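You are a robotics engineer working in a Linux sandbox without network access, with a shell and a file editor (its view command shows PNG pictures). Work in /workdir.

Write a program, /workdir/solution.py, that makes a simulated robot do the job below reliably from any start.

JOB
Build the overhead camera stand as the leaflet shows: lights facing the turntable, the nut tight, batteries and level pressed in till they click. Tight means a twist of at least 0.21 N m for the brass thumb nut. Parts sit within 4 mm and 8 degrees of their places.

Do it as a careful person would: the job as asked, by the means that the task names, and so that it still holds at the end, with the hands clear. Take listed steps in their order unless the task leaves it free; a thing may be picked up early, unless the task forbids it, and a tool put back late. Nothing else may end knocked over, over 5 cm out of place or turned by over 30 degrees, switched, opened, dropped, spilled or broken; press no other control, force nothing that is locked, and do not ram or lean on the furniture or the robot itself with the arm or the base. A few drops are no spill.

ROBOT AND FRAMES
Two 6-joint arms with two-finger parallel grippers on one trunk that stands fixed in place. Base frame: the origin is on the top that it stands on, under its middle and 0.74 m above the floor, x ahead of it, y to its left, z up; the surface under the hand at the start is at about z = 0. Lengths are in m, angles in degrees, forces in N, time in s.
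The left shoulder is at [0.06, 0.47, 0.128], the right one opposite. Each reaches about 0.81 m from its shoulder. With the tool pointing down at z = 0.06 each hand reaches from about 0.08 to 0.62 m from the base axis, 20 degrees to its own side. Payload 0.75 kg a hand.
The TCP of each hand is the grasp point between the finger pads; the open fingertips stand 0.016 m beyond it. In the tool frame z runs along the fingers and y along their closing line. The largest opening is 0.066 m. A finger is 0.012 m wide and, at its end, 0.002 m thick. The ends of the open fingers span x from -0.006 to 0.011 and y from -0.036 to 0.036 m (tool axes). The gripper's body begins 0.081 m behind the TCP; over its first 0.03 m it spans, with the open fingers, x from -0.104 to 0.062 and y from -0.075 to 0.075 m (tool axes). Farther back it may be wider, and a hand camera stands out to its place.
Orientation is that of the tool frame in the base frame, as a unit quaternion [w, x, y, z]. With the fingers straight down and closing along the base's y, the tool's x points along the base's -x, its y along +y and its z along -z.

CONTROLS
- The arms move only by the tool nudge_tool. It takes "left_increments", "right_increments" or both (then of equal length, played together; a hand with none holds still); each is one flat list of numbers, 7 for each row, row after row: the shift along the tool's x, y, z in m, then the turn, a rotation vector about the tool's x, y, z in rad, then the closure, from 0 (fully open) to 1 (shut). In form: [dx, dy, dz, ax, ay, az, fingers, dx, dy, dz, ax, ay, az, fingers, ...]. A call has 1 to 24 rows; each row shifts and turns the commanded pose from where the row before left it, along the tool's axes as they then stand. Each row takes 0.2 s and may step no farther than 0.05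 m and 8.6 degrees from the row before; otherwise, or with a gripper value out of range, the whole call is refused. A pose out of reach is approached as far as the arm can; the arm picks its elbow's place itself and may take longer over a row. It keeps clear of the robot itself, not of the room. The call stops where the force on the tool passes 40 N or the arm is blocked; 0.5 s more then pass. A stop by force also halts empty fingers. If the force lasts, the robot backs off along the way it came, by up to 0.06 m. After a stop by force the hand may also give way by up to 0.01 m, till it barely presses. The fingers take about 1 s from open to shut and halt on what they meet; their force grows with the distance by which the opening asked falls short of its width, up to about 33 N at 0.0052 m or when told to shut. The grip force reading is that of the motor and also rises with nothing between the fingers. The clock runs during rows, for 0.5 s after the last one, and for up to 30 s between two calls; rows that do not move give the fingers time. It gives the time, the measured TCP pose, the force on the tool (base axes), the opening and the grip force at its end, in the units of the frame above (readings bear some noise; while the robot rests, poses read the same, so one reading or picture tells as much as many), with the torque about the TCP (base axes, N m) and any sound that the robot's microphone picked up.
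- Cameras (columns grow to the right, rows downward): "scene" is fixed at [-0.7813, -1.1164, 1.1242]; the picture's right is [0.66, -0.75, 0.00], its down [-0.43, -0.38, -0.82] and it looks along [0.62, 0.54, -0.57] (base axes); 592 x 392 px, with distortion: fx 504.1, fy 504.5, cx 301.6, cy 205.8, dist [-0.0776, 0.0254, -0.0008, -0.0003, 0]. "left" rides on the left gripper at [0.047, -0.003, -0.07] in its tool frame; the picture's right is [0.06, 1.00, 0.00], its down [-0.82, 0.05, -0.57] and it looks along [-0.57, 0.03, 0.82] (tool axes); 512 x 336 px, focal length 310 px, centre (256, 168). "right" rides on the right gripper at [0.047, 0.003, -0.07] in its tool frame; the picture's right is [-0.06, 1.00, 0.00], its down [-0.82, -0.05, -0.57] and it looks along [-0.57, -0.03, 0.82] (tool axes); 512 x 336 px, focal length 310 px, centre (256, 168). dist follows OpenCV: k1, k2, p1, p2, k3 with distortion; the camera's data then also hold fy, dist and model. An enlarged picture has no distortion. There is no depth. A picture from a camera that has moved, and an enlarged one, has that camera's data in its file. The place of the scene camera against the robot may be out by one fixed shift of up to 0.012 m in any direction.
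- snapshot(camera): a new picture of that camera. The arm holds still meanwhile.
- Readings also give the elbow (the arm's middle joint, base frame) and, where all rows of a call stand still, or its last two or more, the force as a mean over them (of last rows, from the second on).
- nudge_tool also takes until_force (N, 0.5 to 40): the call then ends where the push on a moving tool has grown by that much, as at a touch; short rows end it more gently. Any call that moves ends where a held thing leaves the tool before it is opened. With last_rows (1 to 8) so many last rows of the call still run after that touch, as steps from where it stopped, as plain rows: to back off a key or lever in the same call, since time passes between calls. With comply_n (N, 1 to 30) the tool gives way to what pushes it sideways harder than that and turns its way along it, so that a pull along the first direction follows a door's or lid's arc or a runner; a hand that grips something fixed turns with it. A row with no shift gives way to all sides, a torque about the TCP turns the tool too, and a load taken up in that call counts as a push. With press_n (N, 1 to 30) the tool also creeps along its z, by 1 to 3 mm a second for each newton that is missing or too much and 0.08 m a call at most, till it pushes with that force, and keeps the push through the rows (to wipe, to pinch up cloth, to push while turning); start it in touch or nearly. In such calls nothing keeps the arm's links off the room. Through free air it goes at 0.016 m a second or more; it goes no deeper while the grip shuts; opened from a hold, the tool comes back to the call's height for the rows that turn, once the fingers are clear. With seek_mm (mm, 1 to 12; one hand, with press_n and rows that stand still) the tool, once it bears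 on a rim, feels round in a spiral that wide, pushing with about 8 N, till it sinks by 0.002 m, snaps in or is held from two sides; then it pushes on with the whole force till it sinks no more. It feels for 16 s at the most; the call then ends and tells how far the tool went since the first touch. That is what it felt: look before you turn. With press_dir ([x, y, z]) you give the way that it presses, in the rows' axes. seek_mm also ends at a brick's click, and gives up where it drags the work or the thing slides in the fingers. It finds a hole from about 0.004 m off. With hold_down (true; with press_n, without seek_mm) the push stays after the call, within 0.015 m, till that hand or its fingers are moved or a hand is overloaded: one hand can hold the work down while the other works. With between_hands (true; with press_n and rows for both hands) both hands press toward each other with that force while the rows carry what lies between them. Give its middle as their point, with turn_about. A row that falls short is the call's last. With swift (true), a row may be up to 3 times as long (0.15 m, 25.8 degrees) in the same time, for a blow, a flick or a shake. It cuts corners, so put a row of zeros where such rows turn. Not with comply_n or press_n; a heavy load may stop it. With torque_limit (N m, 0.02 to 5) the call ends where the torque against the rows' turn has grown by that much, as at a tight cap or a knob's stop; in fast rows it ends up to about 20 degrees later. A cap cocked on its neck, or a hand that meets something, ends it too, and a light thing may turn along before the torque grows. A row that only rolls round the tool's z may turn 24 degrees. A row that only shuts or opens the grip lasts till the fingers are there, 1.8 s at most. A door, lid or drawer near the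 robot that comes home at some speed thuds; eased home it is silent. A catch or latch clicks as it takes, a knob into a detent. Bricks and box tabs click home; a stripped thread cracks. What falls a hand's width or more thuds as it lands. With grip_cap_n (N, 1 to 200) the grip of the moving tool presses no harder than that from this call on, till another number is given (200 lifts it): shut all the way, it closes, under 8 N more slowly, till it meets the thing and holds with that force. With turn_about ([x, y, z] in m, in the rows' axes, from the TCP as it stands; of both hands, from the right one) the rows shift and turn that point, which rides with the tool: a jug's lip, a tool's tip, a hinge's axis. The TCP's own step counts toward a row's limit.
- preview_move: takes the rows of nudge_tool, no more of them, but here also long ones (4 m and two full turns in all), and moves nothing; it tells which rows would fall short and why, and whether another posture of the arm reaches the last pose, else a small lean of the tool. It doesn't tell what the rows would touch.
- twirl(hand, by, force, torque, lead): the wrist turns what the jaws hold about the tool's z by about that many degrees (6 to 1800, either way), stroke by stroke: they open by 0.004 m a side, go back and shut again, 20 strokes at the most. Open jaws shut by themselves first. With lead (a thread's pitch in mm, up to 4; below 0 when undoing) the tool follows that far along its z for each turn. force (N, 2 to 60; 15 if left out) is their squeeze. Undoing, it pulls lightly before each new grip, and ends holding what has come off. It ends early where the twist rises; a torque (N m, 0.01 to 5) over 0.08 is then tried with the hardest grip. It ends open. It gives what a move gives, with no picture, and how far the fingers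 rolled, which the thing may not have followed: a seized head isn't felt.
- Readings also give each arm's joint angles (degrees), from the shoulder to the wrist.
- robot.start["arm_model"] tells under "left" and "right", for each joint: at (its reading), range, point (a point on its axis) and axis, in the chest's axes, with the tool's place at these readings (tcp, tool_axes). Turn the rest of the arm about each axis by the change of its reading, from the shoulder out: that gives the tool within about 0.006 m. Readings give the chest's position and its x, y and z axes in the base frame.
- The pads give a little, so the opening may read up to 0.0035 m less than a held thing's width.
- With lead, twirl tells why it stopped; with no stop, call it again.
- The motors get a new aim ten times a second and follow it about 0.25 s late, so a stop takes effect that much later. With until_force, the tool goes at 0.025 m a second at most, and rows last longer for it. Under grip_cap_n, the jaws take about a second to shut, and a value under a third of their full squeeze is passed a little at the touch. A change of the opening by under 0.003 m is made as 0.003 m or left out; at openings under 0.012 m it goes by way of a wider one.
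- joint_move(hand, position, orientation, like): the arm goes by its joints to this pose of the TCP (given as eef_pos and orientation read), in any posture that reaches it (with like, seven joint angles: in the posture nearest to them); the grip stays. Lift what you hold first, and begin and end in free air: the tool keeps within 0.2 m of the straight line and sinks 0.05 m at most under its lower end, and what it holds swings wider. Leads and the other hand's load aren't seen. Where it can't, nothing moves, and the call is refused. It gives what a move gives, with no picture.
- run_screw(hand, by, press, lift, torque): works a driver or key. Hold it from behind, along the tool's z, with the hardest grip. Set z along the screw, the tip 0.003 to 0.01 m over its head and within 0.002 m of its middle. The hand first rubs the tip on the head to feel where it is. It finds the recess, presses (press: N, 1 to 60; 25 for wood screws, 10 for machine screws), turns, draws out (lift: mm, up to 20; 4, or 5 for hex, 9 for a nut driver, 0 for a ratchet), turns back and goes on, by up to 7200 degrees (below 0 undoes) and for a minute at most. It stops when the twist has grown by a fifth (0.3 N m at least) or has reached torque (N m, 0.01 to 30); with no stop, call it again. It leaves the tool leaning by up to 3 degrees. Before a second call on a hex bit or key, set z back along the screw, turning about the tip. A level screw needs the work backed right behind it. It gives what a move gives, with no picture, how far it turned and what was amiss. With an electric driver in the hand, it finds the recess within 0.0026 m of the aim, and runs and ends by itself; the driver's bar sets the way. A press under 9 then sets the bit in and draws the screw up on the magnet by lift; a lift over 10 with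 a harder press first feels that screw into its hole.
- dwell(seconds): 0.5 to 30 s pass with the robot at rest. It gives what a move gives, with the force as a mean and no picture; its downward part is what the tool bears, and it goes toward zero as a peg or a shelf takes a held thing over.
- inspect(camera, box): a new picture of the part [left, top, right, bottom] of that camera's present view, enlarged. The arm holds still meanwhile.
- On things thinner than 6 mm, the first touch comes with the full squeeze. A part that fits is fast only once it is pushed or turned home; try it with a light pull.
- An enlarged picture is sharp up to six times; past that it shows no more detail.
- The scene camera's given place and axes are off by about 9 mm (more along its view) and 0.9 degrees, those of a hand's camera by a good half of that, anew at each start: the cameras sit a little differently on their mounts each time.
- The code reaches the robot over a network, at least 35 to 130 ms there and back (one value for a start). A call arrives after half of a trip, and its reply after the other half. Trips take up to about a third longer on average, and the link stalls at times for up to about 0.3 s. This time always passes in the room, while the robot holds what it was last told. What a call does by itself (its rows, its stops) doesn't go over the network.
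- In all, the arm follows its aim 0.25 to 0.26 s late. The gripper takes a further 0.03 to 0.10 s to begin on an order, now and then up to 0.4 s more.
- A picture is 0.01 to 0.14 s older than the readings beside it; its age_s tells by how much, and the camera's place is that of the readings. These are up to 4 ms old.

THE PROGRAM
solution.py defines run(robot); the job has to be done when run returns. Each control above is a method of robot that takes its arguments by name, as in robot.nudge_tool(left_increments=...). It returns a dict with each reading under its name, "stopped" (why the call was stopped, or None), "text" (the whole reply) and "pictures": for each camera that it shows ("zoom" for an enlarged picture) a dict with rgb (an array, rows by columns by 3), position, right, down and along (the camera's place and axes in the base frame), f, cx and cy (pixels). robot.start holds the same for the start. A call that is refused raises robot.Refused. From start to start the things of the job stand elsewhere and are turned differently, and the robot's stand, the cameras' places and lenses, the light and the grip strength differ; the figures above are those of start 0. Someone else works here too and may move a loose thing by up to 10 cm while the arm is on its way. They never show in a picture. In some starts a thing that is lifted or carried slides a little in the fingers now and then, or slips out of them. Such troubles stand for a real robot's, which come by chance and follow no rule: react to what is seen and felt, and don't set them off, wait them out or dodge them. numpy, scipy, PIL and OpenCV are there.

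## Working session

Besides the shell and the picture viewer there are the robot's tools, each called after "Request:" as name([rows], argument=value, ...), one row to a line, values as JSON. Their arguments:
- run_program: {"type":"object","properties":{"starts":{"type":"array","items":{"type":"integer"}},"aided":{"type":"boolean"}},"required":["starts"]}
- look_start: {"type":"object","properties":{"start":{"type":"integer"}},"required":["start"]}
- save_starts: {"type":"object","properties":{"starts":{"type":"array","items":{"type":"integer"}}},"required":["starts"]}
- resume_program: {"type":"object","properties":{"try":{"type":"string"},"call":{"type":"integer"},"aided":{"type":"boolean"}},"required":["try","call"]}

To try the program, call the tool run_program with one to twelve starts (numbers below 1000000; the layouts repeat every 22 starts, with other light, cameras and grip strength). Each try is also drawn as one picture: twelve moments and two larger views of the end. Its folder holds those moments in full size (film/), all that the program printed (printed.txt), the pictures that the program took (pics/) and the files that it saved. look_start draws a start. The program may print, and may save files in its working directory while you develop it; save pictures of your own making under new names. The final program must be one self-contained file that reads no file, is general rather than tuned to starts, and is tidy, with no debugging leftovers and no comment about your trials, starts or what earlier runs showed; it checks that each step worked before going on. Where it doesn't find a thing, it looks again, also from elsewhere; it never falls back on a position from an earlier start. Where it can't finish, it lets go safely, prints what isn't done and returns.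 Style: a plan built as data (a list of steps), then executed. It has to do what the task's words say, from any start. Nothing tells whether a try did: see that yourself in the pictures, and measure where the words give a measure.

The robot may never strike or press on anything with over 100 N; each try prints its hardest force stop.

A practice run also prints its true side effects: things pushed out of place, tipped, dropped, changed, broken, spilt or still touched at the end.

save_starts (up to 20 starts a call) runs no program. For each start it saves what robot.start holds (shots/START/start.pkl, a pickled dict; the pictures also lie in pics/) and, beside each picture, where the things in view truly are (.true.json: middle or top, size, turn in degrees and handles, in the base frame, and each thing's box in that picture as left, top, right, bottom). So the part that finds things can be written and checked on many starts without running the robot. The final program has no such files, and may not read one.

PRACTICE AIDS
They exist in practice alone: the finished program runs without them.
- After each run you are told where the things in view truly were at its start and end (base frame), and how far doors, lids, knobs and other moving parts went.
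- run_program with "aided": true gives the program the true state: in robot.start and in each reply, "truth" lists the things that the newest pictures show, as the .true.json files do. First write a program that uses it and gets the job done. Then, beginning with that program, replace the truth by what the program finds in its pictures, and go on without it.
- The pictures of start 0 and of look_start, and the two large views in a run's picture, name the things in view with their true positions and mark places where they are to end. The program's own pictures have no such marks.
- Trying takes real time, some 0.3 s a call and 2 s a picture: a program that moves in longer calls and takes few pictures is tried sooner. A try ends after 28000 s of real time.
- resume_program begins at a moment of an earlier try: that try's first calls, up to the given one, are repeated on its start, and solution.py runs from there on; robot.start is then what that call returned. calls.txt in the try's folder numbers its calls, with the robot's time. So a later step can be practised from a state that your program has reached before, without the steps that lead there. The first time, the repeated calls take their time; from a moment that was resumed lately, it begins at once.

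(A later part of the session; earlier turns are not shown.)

```bash
cd /workdir; cat src/e_vision.py src/f_arm.py
```

```text
# ---------------------------------------------------------------- pictures and model fitting

DIRECTIONS = 12


def told_camera(data):
    """A camera's pose as the robot gives it."""
    pose = shift(*np.array(data["position"]) * 1000)
    pose[:3, :3] = Rotation.from_matrix(np.c_[data["right"], data["down"], data["along"]]).as_matrix()
    return pose


class Picture:
    """An undistorted picture, taken by an arm from the frame eye; bodies are the robot's links as they stood."""

    def __init__(self, data, arm, eye, bodies=()):
        self.rgb, self.arm, self.eye, self.bodies = np.asarray(data["rgb"]), arm, eye, bodies
        self.f, self.centre = data["f"], np.array([data["cx"], data["cy"]]) - 0.5
        self.size = np.array(self.rgb.shape[1::-1])

    @cached_property
    def smooth(self):
        return cv2.GaussianBlur(16 * np.sqrt(self.rgb.astype(np.float32) + 12), (0, 0), 0.7)

    def project(self, points):
        return self.centre + self.f * points[..., :2] / np.maximum(points[..., 2:], 1)

    def rays(self, pixels):
        return np.concatenate([(pixels - self.centre) / self.f, np.ones(pixels.shape[:-1] + (1,))], -1)

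    def shows(self, pixels, margin=0):
        return np.all((pixels >= margin) & (pixels <= self.size - 1 - margin), -1)

    def colours(self, pixels):
        """The smoothed colours at pixels of shape (rows, columns, 2)."""
        return cv2.remap(self.smooth, pixels.astype(np.float32), None, cv2.INTER_CUBIC, borderMode=cv2.BORDER_REPLICATE)

    @cached_property
    def distances(self):
        """For each direction of an edge's normal, every pixel's distance from the nearest such edge."""
        soft = cv2.GaussianBlur(self.smooth, (0, 0), 0.9)
        dx, dy = cv2.Scharr(soft, -1, 1, 0), cv2.Scharr(soft, -1, 0, 1)
        xx, xy, yy = (dx * dx).mean(2), (dx * dy).mean(2), (dy * dy).mean(2)
        angle, steep = 0.5 * np.arctan2(2 * xy, xx - yy), np.sqrt(xx + yy)
        noise = max(np.percentile(steep, 35), 5)
        thin = cv2.Canny((steep * np.cos(angle)).astype(np.int16), (steep * np.sin(angle)).astype(np.int16),
                         2.5 * noise, 4.5 * noise, L2gradient=True) > 0
        off = [np.abs((angle * DIRECTIONS / np.pi - k + DIRECTIONS / 2) % DIRECTIONS - DIRECTIONS / 2)
               for k in range(DIRECTIONS)]
        return np.array([cv2.distanceTransform((~(thin & (o < 1.3))).astype(np.uint8), cv2.DIST_L2, 3) for o in off],
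                        np.float16)


def spread(doubt, pivot=np.eye(4)):
    """The covariance of a pose that is unsure by three shifts and three turns in the frame pivot."""
    root = adjoint(pivot) * np.maximum(doubt, 1e-3)
    return root @ root.T


class Frame:
    """A pose on a parent frame. With a doubt (a covariance in its own axes), pictures may correct it."""

    def __init__(self, pose, doubt=None, parent=None):
        self.anchor(pose, doubt, parent)

    def anchor(self, pose, doubt=None, parent=None):
        self.pose = self.expected = pose
        self.doubt = self.cov = doubt
        self.parent = parent

    def outer(self):
        return self.parent.world() if self.parent else np.eye(4)

    def world(self):
        return self.outer() @ self.pose

    def lineage(self):
        return [self] + (self.parent.lineage() if self.parent else [])


Trace = namedtuple("Trace", "point pixel normal length weight line outline index")


class Sighting:
    """A shape at a frame, as one picture shows it. One that isn't fitted only hides others."""

    def __init__(self, picture, shape, frame, fitted=True):
        self.picture, self.shape, self.frame, self.fitted = picture, shape, frame, fitted
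        self.trace, self.support, self.seen = None, 0.0, 0.0

    def pose(self):
        return inverse(self.picture.eye.world()) @ self.frame.world()

    def sense(self, frame):
        """1 where the shape moves with frame, -1 where the camera does, 0 where both or neither do."""
        return (frame in self.frame.lineage()) - (frame in self.picture.eye.lineage())

    def find_trace(self, others=()):
        """Works out which of the shape's edge points show in the picture."""
        pose, picture = self.pose(), self.picture
        eye = inverse(pose)[:3, 3]
        edges, shown, outline, faces = self.shape.facing(eye)
        ahead = carry(pose, shown)
        index = np.flatnonzero(faces & (ahead[:, 2] > 15) & picture.shows(picture.project(ahead), 3))
        starts = edges.point[index] + 0.12 * (edges.face_a + edges.face_b)[index]
        hidden = self.shape.blocks(starts, eye - starts)
        for other in others:
            if other is not self and other.picture is picture:
                back = inverse(other.pose())
                starts_there = carry(back @ pose, starts + 0.3 * unit(eye - starts))
                hidden |= other.shape.blocks(starts_there, back[:3, 3] - starts_there)
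        index = index[~hidden]
        pixel = picture.project(ahead[index])
        run = 10 * (picture.project(carry(pose, shown[index] + 0.1 * edges.along[index])) - pixel)
        normal = unit(run)[:, ::-1] * [1, -1]
        weight = length = np.linalg.norm(run, axis=1) * edges.length[index]
        line, outline = edges.line[index], outline[index]
        if len(index) > 1:
            a, b = cKDTree(pixel).query_pairs(np.clip(np.median(weight), 3.0, 8.0), output_type="ndarray").T
            crowded = ((line[a] != line[b]) & (np.abs(np.sum(normal[a] * normal[b], 1)) > 0.95)
                       & (np.abs(np.sum((pixel[a] - pixel[b]) * normal[a], 1)) < 2.6)
                       & (np.linalg.norm(shown[index[a]] - shown[index[b]], axis=1) > 1.2 * self.shape.spacing))
            close = np.zeros(len(index), bool)
            close[a[crowded]] = close[b[crowded]] = True
            weight = weight * np.where(close, np.where(outline, 0.5, 0.2), 1)
        weight = weight * np.where(outline, 1, 0.4)
        self.trace = Trace(shown[index], pixel, normal, length, weight, line, outline, index)
        return self.trace

    def match(self, radius):
        """For each traced point, how far along its normal the picture's edge lies, and how clear that edge is."""
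        trace = self.trace
        pixel = self.picture.project(carry(self.pose(), trace.point))
        reach = int(radius * 2) + 4
        across = np.arange(-reach, reach + 1) / 2
        centres = pixel[:, None] + across[:, None] * trace.normal[:, None]
        side = (trace.normal[:, ::-1] * [1, -1] * np.clip(trace.length, 0.5, 6)[:, None] / 3)[:, None]
        profile = sum(self.picture.colours(centres + k * side) for k in (-1, 0, 1)) / 3
        slope = profile[:, 2:] - profile[:, :-2]
        total, count = slope.copy(), np.ones(len(slope))
        for k in range(1, int(np.clip(5 / np.median(trace.length), 1, 4)) + 1):
            joined = (trace.line[k:] == trace.line[:-k]) & (trace.index[k:] - trace.index[:-k] == k)
            total[k:] += slope[:-k] * joined[:, None, None]
            total[:-k] += slope[k:] * joined[:, None, None]
            count[k:] += joined
            count[:-k] += joined
        steep = np.sqrt(np.mean(total ** 2, 2)) / count[:, None]
        before, here, after = steep[:, :-2], steep[:, 1:-1], steep[:, 2:]
        offset = across[2:-2] + 0.25 * (before - after) / np.minimum(before - 2 * here + after, -1e-6)
        clear = np.where((here >= before) & (here > after), here ** 2 / (here ** 2 + 1.2 ** 2), 0)
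        best = np.argmax(clear * np.sqrt(here) * np.exp(-2 * (across[2:-2] / radius) ** 2), 1)
        rows = np.arange(len(best))
        return np.clip(offset[rows, best], -radius - 1, radius + 1), clear[rows, best]

    def slopes(self, frame):
        """How each traced point moves along its normal with a frame's six coordinates."""
        ahead, normal = carry(self.pose(), self.trace.point), self.trace.normal
        push = np.c_[normal, -np.sum(normal * ahead[:, :2], 1) / ahead[:, 2]] * self.picture.f / ahead[:, 2:]
        camera = inverse(frame.world()) @ self.picture.eye.world()
        push = push @ camera[:3, :3].T
        return self.sense(frame) * np.c_[push, np.cross(carry(camera, ahead), push) * DEG]

    def weights(self, offset, clear, tolerance):
        """Inverse variances of the matches; the points of one edge count for little more than one."""
        trace = self.trace
        weight = trace.weight * clear * np.where(trace.outline, 1, 1.5 / tolerance) / (1 + (offset / tolerance) ** 2) ** 2
        length = np.bincount(trace.line, trace.length)[trace.line]
        spread = np.hypot(0.25, 0.08 * self.picture.f / carry(self.pose(), trace.point)[:, 2])
        return weight / (20 + length / 2) / spread ** 2

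    def likeness(self, frame, poses, blur):
        """For poses of a frame, the length of traced edge that lies on like edges of the picture."""
        trace, picture = self.trace, self.picture
        moves = frame.outer() @ poses @ inverse(frame.world())
        poses = inverse(picture.eye.world()) @ (moves if self.sense(frame) > 0 else inverse(moves)) @ self.frame.world()
        some = slice(None, None, max(1, len(trace.point) // 160))
        pixel = picture.project(carry(poses, trace.point[some]))
        way = np.round(np.arctan2(trace.normal[some, 1], trace.normal[some, 0]) * DIRECTIONS / np.pi).astype(int)
        column, row = np.clip(np.round(pixel), 0, picture.size - 1).astype(int).transpose(2, 0, 1)
        near = 1 / (1 + (picture.distances[way % DIRECTIONS, row, column].astype(float) / blur) ** 2)
        return np.where(picture.shows(pixel), near, 0.2) @ trace.weight[some] * some.step


def search(frame, sightings, tries=400):
    """Moves one frame, within its doubt, to where the pictures' edges agree best with the shapes."""
    rng = np.random.default_rng(0)
    mine = [s for s in sightings if s.fitted and s.sense(frame) and len(s.find_trace(sightings).point) > 3]
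    if not mine:
        return
    root = np.linalg.cholesky(frame.doubt)
    sway = max(np.sqrt(np.average(np.sum((s.slopes(frame) @ root) ** 2, 1), weights=s.trace.weight)) for s in mine)
    length = sum(s.trace.weight.sum() for s in mine)
    home = np.linalg.solve(root, step_of(inverse(frame.expected) @ frame.pose))
    guesses, width = np.vstack([home, 1.3 * rng.standard_normal((3 * tries, 6))]), 0.6
    while True:
        blur, poses = max(1.2, 0.5 * width * sway), frame.expected @ motion(guesses @ root.T)
        score = sum(s.likeness(frame, poses, blur) for s in mine) - 0.003 * length * np.sum(guesses ** 2, 1)
        order = np.argsort(-score)
        if width * sway < 1.0:
            frame.pose = poses[order[0]]
            return
        elite, width = guesses[order[:tries // 14]], 0.6 * width
        parents = elite[rng.integers(len(elite), size=(3, tries))]
        mixed = parents[0] + rng.uniform(0, 0.7, (tries, 1)) * (parents[1] - parents[2])
        guesses = np.vstack([elite, mixed + 0.6 * width * rng.standard_normal((tries, 6))])


def doubted_frames(sightings):
    return list(dict.fromkeys(frame for s in sightings if s.fitted
                              for frame in s.frame.lineage() + s.picture.eye.lineage() if frame.doubt is not None))


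def refine(sightings, radii=(5, 4, 3, 2.5, 2, 2)):
    """Adjusts all doubted frames together so that the shapes' edges lie on the pictures' edges."""
    fitted, frames = [s for s in sightings if s.fitted], doubted_frames(sightings)
    place = {frame: slice(6 * i, 6 * i + 6) for i, frame in enumerate(frames)}
    for round_, radius in enumerate(radii):
        normal, pull = np.zeros((6 * len(place),) * 2), np.zeros(6 * len(place))
        for frame, at in place.items():
            normal[at, at] = np.linalg.inv(frame.doubt)
            pull[at] = normal[at, at] @ step_of(inverse(frame.pose) @ frame.expected)
        for s in fitted:
            if round_ in (0, len(radii) // 2):
                s.find_trace(sightings)
            s.seen, s.support = s.trace.weight.sum(), 0.0
            if len(s.trace.point) < 4:
                continue
            offset, clear = s.match(radius)
            s.support = np.average(clear / (1 + (offset / 1.2) ** 4), weights=s.trace.weight)
            weight, slope = s.weights(offset, clear, 0.6 * radius), np.zeros((len(offset), len(pull)))
            for frame in filter(s.sense, place):
                slope[:, place[frame]] = s.slopes(frame)
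            normal += slope.T @ (slope * weight[:, None])
            pull += slope.T @ (weight * offset)
        cov = np.linalg.inv(normal)
        for frame, at in place.items():
            frame.pose, frame.cov = frame.pose @ motion((cov @ pull)[at]), cov[at, at]


def fit(sightings, orders):
    """Searches frames in each of the orders, refines each outcome and keeps the one that the pictures bear out best."""
    frames, outcomes = doubted_frames(sightings), []
    start = [frame.pose for frame in frames]
    for order in orders:
        for frame, pose in zip(frames, start):
            frame.pose = pose
        for frame, some in order:
            search(frame, some)
        refine(sightings, (5, 4, 3, 2.5, 2, 2) if order else (10, 8, 6, 5, 4, 3, 2.5, 2))
        steps = [step_of(inverse(frame.expected) @ frame.pose) for frame in frames]
        surprise = sum(step @ np.linalg.solve(frame.doubt, step) for frame, step in zip(frames, steps))
        score = sum((s.support - 0.3) * s.seen for s in sightings) - 3 * surprise
        outcomes.append((score, [frame.pose for frame in frames]))
    for frame, pose in zip(frames, max(outcomes, key=lambda outcome: outcome[0])[1]):
        frame.pose = pose
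    refine(sightings, (2, 2))


def support_of(frame, sightings):
    """The share of a frame's traced edge that the pictures bear out, and that edge's length in pixels."""
    mine = [s for s in sightings if s.frame is frame and s.fitted]
    seen = sum(s.seen for s in mine)
    return sum(s.support * s.seen for s in mine) / max(seen, 1), seen


def belied(frame, sightings, least):
    support, seen = support_of(frame, sightings)
    return support < least and seen > 60
# ---------------------------------------------------------------- one arm with its hand and camera

HAND_DOUBT = spread((2, 2, 2, 0.4, 0.4, 0.4))
PARKED = np.array([6.0, -30, 100, 0, 80, 0])
FRICTION = np.array([0.13, 0.5, 0.55, 0.2, 0.15, 0.5])
TOUCH, FIRM_PUSH = 26.0, 33.0
STIFFNESS = np.array([2500, 4700, 4200, 1200, 1500, 500])  # N mm for each degree


class Trouble(Exception):
    """Something went wrong that another try may mend."""


class Failure(Exception):
    """The job can't be finished."""


class Arm:
    """Knows where its hand truly is: the motors' angles plus fixed offsets, corrected locally by pictures.

    The joints trail their orders. So each order leads the goal by the friction, in degrees, and by a learnt bias.
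    """

    def __init__(self, robot, hand):
        self.robot, self.hand, self.peer, self.held = robot, hand, None, None
        self.kinematics = Kinematics(robot.start, hand)
        self.aim = pose_from_reading(robot.start, hand)
        self.mount = inverse(self.aim) @ told_camera(robot.start["pictures"][hand])
        self.whole, self.table_tone = Picture(robot.start["pictures"][hand], self, None), np.zeros(3)
        self.offsets, self.bias, self.play, self.strain = np.zeros((4, 6))
        self.motors = self.goal = self.kinematics.solve(self.aim)
        self.frame, self.friction, self.closure, self.clicks = Frame(self.aim), FRICTION, 0.0, 0
        self.held_gap, self.adrift = 0.0, True
        self.note(robot.start)

    def note(self, reply):
        drift = self.drift()
        self.motors = self.kinematics.solve(pose_from_reading(reply, self.hand))
        self.gap = reply[self.hand + "_finger_gap"] * 1000
        self.force, self.torque = np.array(reply[self.hand + "_wrist_force"]), np.array(reply[self.hand + "_torque"])
        self.frame.anchor(drift @ self.kinematics.forward(self.joints()), HAND_DOUBT)

    def moved(self, reply):
        """Takes in the reply to a move. Earlier pictures keep the frame that the hand had then."""
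        self.frame = copy(self.frame)
        if self.held:
            self.held.parent = self.frame
        self.clicks += any(sound in reply["text"].partition("heard:")[2] for sound in ("snap", "click"))
        self.note(reply)
        self.peer.note(reply)

    def joints(self):
        return self.motors + self.offsets

    def drift(self):
        return self.frame.pose @ inverse(self.kinematics.forward(self.joints()))

    def joints_for(self, pose):
        return self.kinematics.solve(inverse(self.drift()) @ pose)

    def goal_pose(self):
        return self.drift() @ self.kinematics.forward(self.goal)

    def leeway(self, joints):
        return np.minimum(self.kinematics.leeway(joints), self.kinematics.leeway(joints - self.offsets))

    def bodies(self, joints=None):
        """(shape, frame) for each link, as they stand or in another posture."""
        chain = self.kinematics.chain(self.joints() if joints is None else joints)
        hand = self.frame if joints is None else Frame(chain[-1])
        return [(FINGERS[side], Frame(shift(y=side * self.gap / 2), parent=hand)) for side in FINGERS] + [
            (HAND, hand), (LOWER_ARM, Frame(chain[2])), (TOP_ARM, Frame(chain[1]))]

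    def space(self, postures):
        """(shape, pose) for each link in each of the postures."""
        return [(shape, frame.world()) for joints in postures for shape, frame in self.bodies(joints)]

    def clouds(self, joints, gap, load=None):
        """(cloud, poses) for postures: of the hand's body, of the fingers with a held load, and of the links."""
        chain = self.kinematics.chain(joints)
        body, fingers = hand_clouds(chain[-1], gap)
        return (body, fingers + ([(load.kind.cloud, chain[-1] @ load.pose)] if load else []),
                [(cloud, chain[2]) for cloud in LOWER_ARM_CLOUDS] + [(cloud, chain[1]) for cloud in TOP_ARM_CLOUDS])

    def order(self, joints):
        self.play, self.goal = np.clip(self.play + (joints - self.goal) / 0.2, -1, 1), joints
        return joints - self.offsets + self.bias + self.play * self.friction + self.strain

    def reset_aim(self, joints):
        """Goes a short way in free air by an absolute order, so that the commanded pose is known."""
        order = self.order(joints)
        pose = self.kinematics.forward(order)
        self.moved(self.robot.joint_move(hand=self.hand, position=(pose[:3, 3] / 1000).tolist(),
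                                         orientation=np.roll(Rotation.from_matrix(pose[:3, :3]).as_quat(), 1).tolist(),
                                         like=np.insert(order, 2, 0).tolist()))
        self.aim, self.adrift = pose, False

    def send(self, poses, **options):
        """Commands these poses, one to a row. Tells why it was stopped, if it was."""
        for first in range(0, len(poses), 24):
            aims = np.concatenate([[self.aim], poses[first:first + 24]])
            steps = step_of(inverse(aims[:-1]) @ aims[1:]) * np.repeat([0.001, DEG], 3)
            rows = np.c_[steps.round(7), np.full(len(steps), self.closure)]
            reply = self.robot.nudge_tool(**{self.hand + "_increments": rows.ravel().tolist()}, **options)
            self.aim = aims[-1]
            self.moved(reply)
            stopped = reply["stopped"] or ("out of reach" if "out of reach" in reply["text"] else None)
            if stopped:
                self.aim, self.goal, self.adrift = pose_from_reading(reply, self.hand), self.joints(), True
                return stopped
            if any(arm.held and arm.gap < arm.held_gap / 2 for arm in (self, self.peer)):
                return "the held thing slipped"
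        return None

    def follow(self, path, stride=45.0, **options):
        """Moves through joint angles, in rows that the robot takes."""
        orders, poses = [self.kinematics.solve(self.aim), *map(self.order, path)], []
        for here, there in zip(orders, orders[1:]):
            rows = 1
            while True:
                stretch = self.kinematics.forward(np.linspace(here, there, rows + 1))
                distance, angle = gap_between(stretch[:-1], stretch[1:])
                if distance.max() < stride and angle.max() < 8.3 and np.abs(there - here).max() < 12 * rows:
                    break
                rows += 1
            poses += list(stretch[1:])
        return self.send(poses, **options)

    def move(self, path, stride=45.0, **options):
        stopped = self.follow(path, stride, **options)
        if stopped:
            raise Trouble(f"the {self.hand} arm was stopped ({stopped})")

    def learn(self, gain):
        """Corrects the bias by what the last move through free air missed."""
        self.bias = np.clip(self.bias + gain * np.clip(self.goal - self.joints(), -2.5, 2.5), -6, 6)

    def line(self, start, end, stride):
        """Joint angles along a straight line, with both its ends."""
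        step = step_of(inverse(start) @ end)
        rows = int(max(np.linalg.norm(step[:3]) / stride, np.linalg.norm(step[3:]) / 4)) + 1
        path = self.joints_for(start @ motion(np.linspace(0, 1, rows + 1)[:, None] * step))
        if self.leeway(path).min() < min(-3, self.leeway(self.goal) - 1) or np.abs(path - self.goal).max() > 90:
            raise Trouble(f"the {self.hand} arm can't reach there")
        return path

    def glide(self, pose, stride=8.0):
        path = self.line(self.goal_pose(), pose, stride)
        self.move([0.8 * path[0] + 0.2 * path[1], *path[1:]])

    def run_in(self, start, end, slack=0.7):
        """Runs along a line. Each joint first takes up its slack, which makes the run much the same each time.

        Tells by how much more each joint trailed than its friction accounts for.
        """
        path = self.line(start, end, 5.0)
        back = np.where(path[0] < path[-1], -slack, slack)
        self.move([path[0] + back])
        play, miss = self.play, self.goal - self.joints()
        self.move([path[0] + back / 2, *path], until_force=TOUCH)
        return (self.play - play) / 4 * (self.goal - self.joints() - miss)

    def settle(self, start, end, tip, tolerance, tries=4):
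        """Repeats a run through free air until the hand's point tip ends where it should, sideways above all."""
        way = unit((end - start)[:3, 3])
        for gain in (0.9, 0.7, 0.5, 0.5, 0.5, 0.5)[:tries]:
            friction = np.clip(self.friction + 0.5 * self.run_in(start, end), 0.6 * FRICTION, 2.4 * FRICTION)
            self.friction, self.bias = friction, self.bias - self.play * (friction - self.friction)
            miss = carry(self.frame.pose, tip) - carry(end, tip)
            close = np.linalg.norm(miss - 0.6 * (miss @ way) * way) < tolerance
            self.learn(0.5 if close else gain)
            if close:
                return

    def lean_on(self, tip, force):
        """From now on, orders lead the goal by as much as makes the hand's point tip push with that force."""
        chain = self.kinematics.chain(self.goal)
        levers = [np.cross(frame[:3, axis], carry(chain[-1], tip) - frame[:3, 3])
                  for frame, axis in zip(chain, (2, 1, 1, 2, 1, 2))]
        self.strain = self.kinematics.sense * (np.array(levers) @ force) / STIFFNESS

    def press(self, tip):
        """Pushes the hand's point tip straight down, harder and harder, till something clicks.

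        It circles a little, so that the part doesn't jam. The joints' friction takes a share of the push, so the
        last step goes up to the robot's own limit.
        """
        start, clicks, aside, force = self.frame.pose, self.clicks, np.zeros(3), 6
        while force < 75:
            last = self.clicks > clicks or self.force[2] > FIRM_PUSH
            force += 14 if last and self.clicks == clicks else 4
            self.lean_on(tip, aside - force * UP)
            circle = 3 * turn("z", np.arange(0, 361, 45))[:, :3, 0] if force > 20 and not last else np.zeros((0, 3))
            stopped = self.follow(self.joints_for(shift(*np.vstack([circle, np.zeros((3, 3))]).T) @ start))
            gone = carry(self.frame.pose, tip) - carry(start, tip)
            aside[:2] = np.clip(aside[:2] - 0.5 * gone[:2], -6, 6)
            if last or stopped or np.linalg.norm(gone[:2]) > 12:
                break
        self.strain = np.zeros(6)
        self.follow([self.joints_for(shift(z=gone[2] + 3) @ start)] * 2)

    def relax(self):
        """Orders the joints to where they are, so that the hand doesn't spring aside when it lets go."""
        self.goal, self.play, self.strain = self.joints(), np.zeros(6), np.zeros(6)
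        self.move([self.goal])

    def set_jaws(self, gap):
        self.closure = float(np.clip(1 - gap / WIDEST, 0, 1))
        self.send([self.aim])
```

```bash
cd /workdir; cat src/g_cell.py src/j_survey.py
```

```text
# ---------------------------------------------------------------- the work place: what stands where, ways and views

MARGIN, OWN_MARGIN, ELBOW_ROOM = 22.0, 30.0, 100.0
STAND_OFF, LIFT, FAR = 50.0, 45.0, 2000.0
NOWHERE = shift(z=-FAR)
JOINT_WEIGHTS = np.array([1, 1, 1, 0.7, 0.7, 0.5])
LOOSE = (2.5, 2.5, 0.3, 0.3, 0.3, 2.0)
SEATED = (0.7, 0.7, 0.6, 2.5, 2.5, 2.0)
IN_HAND = (2.5, 0.4, 2.5, 1.0, 4.0, 1.0)


class Thing(Frame):
    """Something on the table, in a hand or on another thing; built tells that it is in its final place.

    As long as it is known which end was up, that end stays up.
    """

    def __init__(self, kind, pose, doubt=None, parent=None):
        super().__init__(pose, doubt, parent)
        self.kind, self.shape, self.name, self.built = kind, kind.shape, kind.name, False
        self.twins, self.rested = kind.twins[lean(kind.twins) < 90], NOWHERE

    def middle(self):
        return carry(self.world(), self.shape.middle)

    def rested_near(self, point):
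        return np.linalg.norm((carry(self.rested, self.shape.middle) - point) * [1, 1, 0.2]) < 60

    def turn_over(self, twin):
        """Describes the same thing by one of its twin poses."""
        back = adjoint(inverse(twin))
        self.anchor(self.pose @ twin, back @ self.doubt @ back.T, self.parent)

    def lie_at(self, pose, doubt=LOOSE):
        """Puts it on the table, doubted along the table's axes."""
        self.anchor(pose, spread(doubt, inverse(pose) @ shift(*carry(pose, self.shape.middle))))


class Cell:
    def __init__(self, robot):
        self.robot = robot
        self.arms = [Arm(robot, "left"), Arm(robot, "right")]
        self.arms[0].peer, self.arms[1].peer = self.arms[::-1]
        self.things, self.base, self.shunned, self.suspects, self.lost = [], None, [], [], {}
        self.feet = {arm: (FOOT, shift(*arm.kinematics.shoulder[:2])) for arm in self.arms}
        self.set_table(-2000, 2000, -2000, 2000)

    def set_table(self, *edges):
        """Gives the table's edges, back, front, right and left. Beyond the last three there may be walls."""
        self.table = x0, x1, y0, y1 = edges
        front, right, left = x1 + 30, min(y0 - 35, -590), max(y1 + 35, 590)
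        blocks = [(x0, x1, y0, y1, -100, 0), (front, front + 100, right, left, -100, 1200),
                  (-600, front, right - 100, right, -100, 1200), (-600, front, left, left + 100, -100, 1200)]
        shapes = [Shape(taper((*sides, low), (*sides, high)), spacing=500) for *sides, low, high in blocks]
        self.fixtures = [(shape, np.eye(4)) for shape in shapes + [MAST]]

    def family(self, thing):
        """A thing and all that it carries."""
        return [thing] + [each for each in self.things if thing in each.lineage()[1:]]

    def lose(self, thing):
        """Notes that a thing has to be searched for; so have the parts on it, if it may have fallen over."""
        poses = {each: each.world() for each in (self.family(thing) if thing.kind.tumbles else [thing])}
        for each, pose in poses.items():
            self.lost.setdefault(each, carry(pose, each.shape.middle))
            each.built, each.rested = each is self.base, each.rested if self.holder(each) else pose
            each.lie_at(NOWHERE)

    def free_arms(self):
        return [arm for arm in self.arms if not arm.held]

    def lift_for(self, thing):
        """How far a thing has to be raised to come clear of what it sits in."""
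        lifts, family = np.arange(LIFT, 100, 15), self.family(thing)
        others = [(each.shape, each.world()) for each in self.things if each not in family]
        room = room_between([(thing.kind.cloud, shift(z=lifts) @ thing.world())], others, np.full(len(lifts), 6.0))
        return lifts[np.argmax(room)]

    def aversion(self, hands):
        """A cost for hand poses that have been tried in vain."""
        return sum((np.abs(hands - pose) @ [1, 1, 1, 0.02] < 0.45).all(-1) for pose in self.shunned)

    def holder(self, thing):
        return next((arm for arm in self.arms if arm.held is thing), None)

    def obstacles(self, arm, without=(), alone=False):
        """(shape, pose) for all that an arm has to keep clear of; alone leaves out the other arm."""
        found = self.fixtures + [self.feet[arm.peer]]
        found += [(thing.shape, thing.world()) for thing in self.things if thing is not arm.held and thing not in without]
        return found + ([] if alone else arm.peer.space([None]))

    def room(self, arm, joints, gap, obstacles, load=None, enough=MARGIN):
        """The clearance in each of the postures; load is a held thing. The arm's own foot is given a wider berth."""
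        hand, fingers, links = arm.clouds(joints, gap, load)
        room = room_between(hand + fingers + links, obstacles, np.full(len(joints), float(enough)))
        room = room_between(hand, [self.feet[arm]], room + OWN_MARGIN) - OWN_MARGIN
        return room_between(hand + fingers, [self.feet[arm], (TOP_ARM, links[-1][1])], 2.5 * room) / 2.5

    def way(self, arm, goal, slope=1.0):
        """The corners of a free way through joint space, or None. From its ends on it gains room by slope for a degree."""
        start, obstacles, rng = arm.joints(), self.obstacles(arm), np.random.default_rng(0)
        ends = np.array([start, goal])
        poses = arm.kinematics.forward(ends)
        nodes = [ends, np.c_[ends[:, :1], np.tile(PARKED[1:5], (2, 1)), ends[:, 5:]]]
        nodes += [arm.kinematics.solve(shift(z=up) @ poses @ shift(z=-back))
                  for up, back in ((30, 0), (0, 40), (70, 0), (40, 60), (130, 0), (100, 100), (200, 40))]
        nodes = np.concatenate(nodes)
        mixed = np.einsum("nk,nkj->nj", rng.dirichlet([1, 1, 1], 90), nodes[rng.integers(len(nodes), size=(90, 3))])
        nodes = np.concatenate([nodes, mixed + rng.normal(0, 12, mixed.shape) - [0, 8, 0, 0, 0, 0]])
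        room = self.room(arm, nodes, arm.gap, obstacles, arm.held)
        nodes = nodes[(np.arange(len(nodes)) < 2) | (arm.leeway(nodes) > 0) & (room > min(room[:2].min(), 12))]
        length = np.linalg.norm((nodes[:, None] - nodes) * JOINT_WEIGHTS, axis=-1) + 8
        free = set()
        for _ in range(150):
            total, before = dijkstra(length, indices=0, return_predecessors=True)
            if not np.isfinite(total[1]):
                return None
            route = [1]
            while route[0]:
                route.insert(0, before[route[0]])
            for a, b in zip(route, route[1:]):
                if (a, b) not in free:
                    line = np.linspace(nodes[a], nodes[b], int(length[a, b] / 2))
                    from_ends = np.linalg.norm((line[:, None] - ends) * JOINT_WEIGHTS, axis=-1)
                    need = np.minimum(room[:2] + slope * from_ends, MARGIN).min(1) - 2
                    if np.any(self.room(arm, line, arm.gap, obstacles, arm.held) < need):
                        length[a, b] = length[b, a] = np.inf
                        break
                    free.add((a, b))
            else:
                return nodes[route[1:]]
        return None

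    def travel(self, arm, goal):
        """Takes an arm to a posture, first sending the other one home if it is in the way."""
        other = arm.peer
        clouds = sum(arm.clouds(goal[None], WIDEST, arm.held), [])
        crowded = room_between(clouds, other.space([None]), np.array([ELBOW_ROOM]))[0] < ELBOW_ROOM
        way = None if crowded and not other.held else self.way(arm, goal)
        if way is None and not other.held and np.abs(other.joints() - PARKED).max() > 5:
            self.travel_alone(other, PARKED)
        self.travel_alone(arm, goal, way)

    def travel_alone(self, arm, goal, way=None):
        for slope in (1.0, 0.25):
            way = self.way(arm, goal, slope) if way is None else way
        if way is None:
            raise Trouble(f"no free way for the {arm.hand} arm")
        arm.frame.pose = arm.kinematics.forward(arm.joints())
        arm.move(way)
        if arm.adrift:
            arm.reset_aim(goal)
        arm.learn(0.4)

    def shoot(self, arm, target=None, field=None):
        """A picture from a hand; with a target, enlarged to show about field across."""
        eye = Frame(arm.mount, parent=arm.frame)
        bodies = arm.bodies()[:2] + arm.peer.bodies()
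        whole, size = arm.whole, arm.whole.size
        if target is not None:
            ahead = carry(inverse(eye.world()), target)
            half = size / 2 * np.clip(field * whole.f / max(ahead[2], 1) / size[0], 1 / 6, 1)
            if half[0] < 0.4 * size[0]:
                middle = np.clip(whole.project(ahead), half, size - half)
                window = np.round(np.r_[middle - half, middle + half]).astype(int).tolist()
                return Picture(self.robot.inspect(camera=arm.hand, box=window)["pictures"]["zoom"], arm, eye, bodies)
        return Picture(self.robot.snapshot(camera=arm.hand)["pictures"][arm.hand], arm, eye, bodies)

    def sightings(self, pictures, wanted):
        """All that the pictures may show; the wanted things, and fingers that hold one of them, are fitted."""
        hands = [thing.parent for thing in wanted if self.holder(thing)]
        found = [Sighting(picture, shape, frame, frame.parent in hands)
                 for picture in pictures for shape, frame in picture.bodies]
        found += [Sighting(picture, shape, Frame(pose), False)
                  for picture in pictures for shape, pose in self.fixtures[1:]]
        return found + [Sighting(picture, thing.shape, thing, thing in wanted)
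                        for picture in pictures for thing in self.things]

    def see(self, pictures, wanted, unsure=()):
        """Fits things and hands to pictures; held and unsure things are searched for within their doubt."""
        sightings = self.sightings(pictures, wanted)
        held = [thing for thing in wanted if self.holder(thing)]
        steady = [thing for thing in wanted if thing not in held]
        eyes = [(picture.eye.parent, [s for s in sightings if s.picture is picture]) for picture in pictures]
        by_steady = [(picture.eye.parent, self.sightings([picture], steady)) for picture in pictures]
        in_hand = [(thing, some) for hand, some in eyes for thing in held if thing.parent is hand]
        things = [(thing, sightings) for thing in dict.fromkeys([*unsure, *held])]
        fit(sightings, [[], in_hand + eyes + things, by_steady + things if held else things + eyes])
        return sightings

    def near(self, point, distance):
        return [thing for thing in self.things
                if thing.shape.box_distance(carry(inverse(thing.world()), point)) < distance]

    def viewpoints(self, arm, points, before=(), course=(), heights=(25, 40, 55), distances=(190, 260, 350)):
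        """(worth, arm, posture) for the best views of the points, from elsewhere than the pictures before.

        They leave the other arm room for the postures of its course.
        """
        target = points.mean(0)
        around, height, distance = grid(np.arange(0, 360, 15), heights, distances).T
        eyes = shift(*target) @ turn("z", around) @ turn("y", -90 - height) @ shift(z=-distance)
        aslant = np.ones(len(eyes))
        for picture in before:
            aslant *= np.linalg.norm(np.cross(eyes[:, :3, 2], unit(target - picture.eye.world()[:3, 3])), axis=1)
        cameras = eyes[:, None] @ turn("z", np.arange(0, 360, 30)) @ turn("x", -14)
        joints = arm.kinematics.solve(cameras @ inverse(arm.mount))
        effort = np.linalg.norm((joints - arm.joints()) * JOINT_WEIGHTS, axis=-1)
        effort[arm.leeway(joints) < 6] = np.inf
        eye, roll = np.repeat(np.arange(len(eyes)), 3), np.argsort(effort, 1)[:, :3].ravel()
        eye, roll = (index[np.isfinite(effort[eye, roll])] for index in (eye, roll))
        obstacles = self.obstacles(arm)
        roomy = self.room(arm, joints[eye, roll], WIDEST, obstacles + arm.peer.space(course), enough=30) > 29
        eye, roll = eye[roomy], roll[roomy]
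        if not len(eye):
            return []
        rays = eyes[eye, None, :3, 3] - points
        starts = points + 2.5 * unit(rays)
        hidden = np.zeros(len(eye) * len(points), bool)
        for shape, pose in obstacles[1:]:
            back = inverse(pose)
            hidden |= shape.blocks(carry(back, starts.reshape(-1, 3)), rays.reshape(-1, 3) @ back[:3, :3].T)
        shown = 1 - hidden.reshape(len(eye), -1).mean(1)
        worth = shown / max(shown.max(), 0.01) * aslant[eye] - effort[eye, roll] / 900 - distance[eye] / 2500
        return [(worth[k], arm, joints[eye[k], roll[k]]) for k in np.argsort(-worth)[[0, 1, 3, 6, 10, 20][:len(eye) // 4]]]

    def observe(self, arms, points, before=(), field=200, **limits):
        """A picture of the points from a fresh viewpoint, or None if the arms can get to none."""
        choices = [choice for arm in arms for choice in self.viewpoints(arm, points, before, **limits)]
        for _, arm, joints in sorted(choices, key=lambda choice: -choice[0]):
            if arm.gap < WIDEST - 3:
                arm.set_jaws(WIDEST)
            way = self.way(arm, joints)
            if way is not None:
                self.travel_alone(arm, joints, way)
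                return self.shoot(arm, points.mean(0), field)
        return None
# ---------------------------------------------------------------- calibration of the arms on the stand's base


def fit_mount(arm, pictures):
    """Finds where the camera sits on the hand from the outlines of the open fingers."""
    mount, sightings = Frame(arm.mount, spread((6, 6, 9, 0.7, 0.7, 0.7))), []
    for picture in map(copy, pictures):
        picture.eye = mount
        sightings += [Sighting(picture, shape, Frame(frame.pose)) for shape, frame in picture.bodies[:2]]
    search(mount, sightings, 700)
    refine(sightings)
    arm.mount = mount.pose
    return mount.cov


def calibration_postures(cell, arm, target, count=7):
    """High postures that look at the target and differ as much as they can."""
    around, height, distance, roll = np.random.default_rng(0).uniform([0, 43, 330, 0], [360, 88, 560, 360], (4000, 4)).T
    hands = (shift(*target) @ turn("z", around) @ turn("y", -90 - height) @ shift(z=-distance)
             @ turn("z", roll) @ turn("x", -12) @ inverse(arm.mount))
    joints, points = arm.kinematics.solve(hands), carry(hands, np.vstack([LOWEST_POINTS, PAD]))
    joints = joints[(arm.leeway(joints) > 10) & (np.abs(joints[:, 3]) < 60) & (points[..., 2].min(1) > 320)
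                    & (points[..., 0].min(1) > 80) & (points[..., 0].max(1) < 540)]
    joints = joints[cell.room(arm, joints, WIDEST, cell.obstacles(arm, alone=True), enough=45) > 44]
    scaled = joints * [1, 1, 1, 0.7, 1, 0.25]
    chosen = [np.argmin(np.linalg.norm((joints - arm.joints()) * JOINT_WEIGHTS, axis=1))]
    while len(chosen) < count:
        chosen.append(np.argmax(np.linalg.norm(scaled[:, None] - scaled[chosen], axis=-1).min(1)))
    return sorted(joints[chosen], key=lambda posture: abs(posture[5] - arm.joints()[5]))


def guess_base(cell, picture):
    """Poses of the base, either way round, that cover its colour in a picture."""
    silhouette = Silhouette([cell.base], [Evidence(cell, picture, cell.things)])
    poses = shift(*cell.base.middle()[:2]) @ turn("z", np.arange(0, 180, 30))
    pose = silhouette.climb(poses, BASE.shape.middle, (50, 50, 0, 0, 0, 16))[0]
    return [Frame(pose @ turn("z", flip), spread((10, 10, 22, 3, 3, 5))) for flip in (0, 180)]


def sight_base(picture, guesses):
    """Fits each guess at the base to a picture. Gives the best one, or None if the picture bears out none."""
    picture.eye.parent.anchor(picture.eye.parent.pose)
    supports = []
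    for guess in guesses:
        sightings = [Sighting(picture, shape, frame, frame is guess) for shape, frame in picture.bodies + [(BASE.shape, guess)]]
        search(guess, sightings, 900)
        refine(sightings)
        support, seen = support_of(guess, sightings)
        supports.append(support * (seen > 500))
    return guesses[np.argmax(supports)] if max(supports) > 0.66 else None


def calibrate(cell, mount_doubts):
    """Finds the joints' offsets, the cameras' mounts and the base's pose that explain views of the base best."""
    base, mounts = cell.base, [arm.mount for arm in cell.arms]
    mount_weights = [np.linalg.inv(np.linalg.cholesky(cov + spread([0.3] * 3 + [0.2] * 3))) for cov in mount_doubts]
    values, fixes = np.zeros(28), []

    def unpack(values):
        return values[:12].reshape(2, 6), values[12:24].reshape(2, 6), shift(*values[24:27]) @ turn("z", values[27])

    def misfit(values):
        offsets, slips, pose = unpack(values)
        errors = [offsets.ravel() / 2.5, values[26:27], *map(np.dot, mount_weights, slips)]
        for k, motors, seen, weight in fixes:
            eye = cell.arms[k].kinematics.forward(motors + offsets[k]) @ mounts[k] @ motion(slips[k])
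            errors.append(weight @ step_of(inverse(eye @ seen) @ pose))
        return np.concatenate(errors)

    for k, arm in enumerate(cell.arms):
        found = 0
        for posture in calibration_postures(cell, arm, base.middle()):
            cell.travel(arm, posture)
            picture = cell.shoot(arm, base.middle(), 430 if found else 680)
            eye, doubt = picture.eye.world(), np.repeat([12, 2.5], 3) / (1 + 0.6 * min(found, 2))
            guesses = [Frame(base.pose, spread(doubt, inverse(base.pose) @ eye))] if fixes else []
            fix = sight_base(picture, guesses + ([] if found else guess_base(cell, picture)))
            if not fix:
                continue
            if not fixes:
                values[24:] = *fix.pose[:2, 3], 0, heading(fix.pose)
            cov = fix.cov + spread([0.4] * 3 + [0.07] * 3, inverse(fix.pose) @ eye)
            fixes.append((k, arm.motors, inverse(eye) @ fix.pose, np.linalg.inv(np.linalg.cholesky(cov))))
            found, values = found + 1, least_squares(misfit, values, loss="soft_l1").x
            offsets, slips, base.pose = unpack(values)
            for each, offset, mount, slip in zip(cell.arms, offsets, mounts, slips):
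                each.goal = each.goal + offset - each.offsets
                each.offsets, each.mount = offset, mount @ motion(slip)
                each.frame.anchor(each.kinematics.forward(each.joints()), HAND_DOUBT)
        if found < 3:
            raise Failure(f"the {arm.hand} camera doesn't make out the base")
        cell.travel(arm, PARKED)
    base.lie_at(base.pose, (1, 1, 0.2, 0.05, 0.05, 0.3))


# ---------------------------------------------------------------- the first look round

LOOKOUT = np.array([0.0, -15, 75, 0, 85, 168])
UNEXPLORED = Kind("unexplored space", [], Shape(box(600, 2400, (0, 280), at=(560, 0)), spacing=500))
IN_HOLDER = (1, 1, 0.3, 1.5, 1.5, 2)
STOCK = [(RACK, [(kind, shift(0, y, 6)) for kind, y in ((DIFFUSER, -66), (DIFFUSER, -22), (WHITE_CARD, 22), (BLACK_CARD, 66))]),
         (BLOCK, [(kind, shift(x, 0, 6)) for kind, x in ((POST, -55), (COLUMN, 0), (POST, 55))]),
         *((kind, []) for kind in (TURNTABLE, BRACKET, LIGHT, LIGHT, BATTERY, BATTERY, CAMERA, NUT, LEVEL))]


def look_round(cell, arm, waists):
    """Pictures from high over the table, one for each angle of the waist."""
    pictures = []
    arm.move([LOOKOUT + [30, 0, 0, 0, 0, -168], LOOKOUT + [30, 0, 0, 0, 0, 0]])
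    for waist in waists:
        arm.move([LOOKOUT + [waist, 0, 0, 0, 0, 0]])
        arm.learn(0.4)
        pictures.append(cell.shoot(arm))
    arm.move([LOOKOUT + [30, 0, 0, 0, 0, 0], LOOKOUT + [30, 0, 0, 0, 0, -168], PARKED])
    return pictures


def balance(cell, arm, pictures):
    """Learns the table's colour, as an arm's camera shows it, from the most common colour in front of the robot."""
    points, tones = np.c_[grid(range(0, 450, 8), range(-500, 500, 8)), np.zeros(57 * 125)], []
    for evidence in (Evidence(cell, picture) for picture in pictures):
        pixels, shown = evidence.at(points)
        tones += list(evidence.tones[pixels][shown])
    tones = np.array(tones)
    middle = np.median(tones, 0)
    for width in (0.15, 0.07, 0.04):
        middle = np.median(tones[np.linalg.norm((tones - middle)[:, 1:], axis=1) < width], 0)
    arm.table_tone = arm.table_tone + middle


def find_table(cell, pictures):
    """Finds how far the table's colour reaches round the robot."""
    cell.set_table(-400, 1000, -1100, 1100)
    points, votes = table_points(cell, 10, 0), -0.02
    for evidence in (Evidence(cell, picture) for picture in pictures):
        pixels, shown = evidence.at(points)
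        votes = votes + shown * np.where(likelihood(evidence.tones[pixels], [BEIGE]) > 3, 1, -0.5)
    votes, edges = np.clip(votes, -0.5, 1), []
    for profile, places in ((votes[:, 60:160].sum(1), points[:, 0, 0]), (votes[50:90].sum(0), points[0, :, 1])):
        sums = np.cumsum(profile)
        edges += [places[np.argmin(sums[:len(sums) // 2])] + 5, places[np.argmax(sums)] + 5]
    cell.set_table(*edges)


def spot_base(cell, pictures):
    """Where the base's colour shows most in pictures from arms that aren't calibrated yet, or None."""
    return next(spots(cell, BASE, [Evidence(cell, picture) for picture in pictures], PLATE_TOP), None)


def take_stock(cell, pictures):
    """Finds the leaflet and all the parts; what the pictures don't show is searched for afterwards."""
    evidence, unseen = [Evidence(cell, picture) for picture in pictures], []
    for kind, contents in [(LEAFLET, [])] + STOCK:
        thing = Thing(kind, NOWHERE)
        cell.things += [thing] + [Thing(each, pose, spread(IN_HOLDER), thing) for each, pose in contents]
        if locate_standing(cell, thing, evidence):
            for each, member in product(evidence, cell.family(thing)):
                each.explain(member)
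        else:
            unseen.append(thing)
    for thing in unseen:
        find(cell, thing, cell.base.middle(), 450, evidence)
        for each, member in product(evidence, cell.family(thing)):
            each.explain(member)


def survey(cell):
    """Calibrates both arms and finds the table and all that is on it."""
    for arm in cell.arms:
        arm.move([arm.motors + [0, -14, 0, 0, 0, 0]])
        arm.reset_aim(PARKED)
    pictures, mount_doubts = [], []
    for arm in cell.arms:
        own = look_round(cell, arm, (30, 3, 57, 84, 110))
        mount_doubts.append(fit_mount(arm, own[:3]))
        for picture in own:
            picture.eye.anchor(arm.mount, None, picture.eye.parent)
        balance(cell, arm, own)
        pictures += own
    find_table(cell, pictures)
    spot = spot_base(cell, pictures)
    if spot is None:
        spot = spot_base(cell, [picture for arm in cell.arms for picture in look_round(cell, arm, (44, 70, 97))])
    if spot is None:
        raise Failure("the stand's base is nowhere to be seen")
    cell.base, cell.things = Thing(BASE, shift(*spot[:2])), [Thing(UNEXPLORED, np.eye(4))]
    calibrate(cell, mount_doubts)
    cell.base.built, cell.things = True, [cell.base]
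    for picture in pictures:
        arm, hand = picture.arm, picture.eye.parent
        hand.anchor(arm.kinematics.forward(arm.kinematics.solve(hand.expected) + arm.offsets), HAND_DOUBT)
        picture.eye.anchor(arm.mount, None, hand)
    find_table(cell, pictures)
    take_stock(cell, pictures)
```

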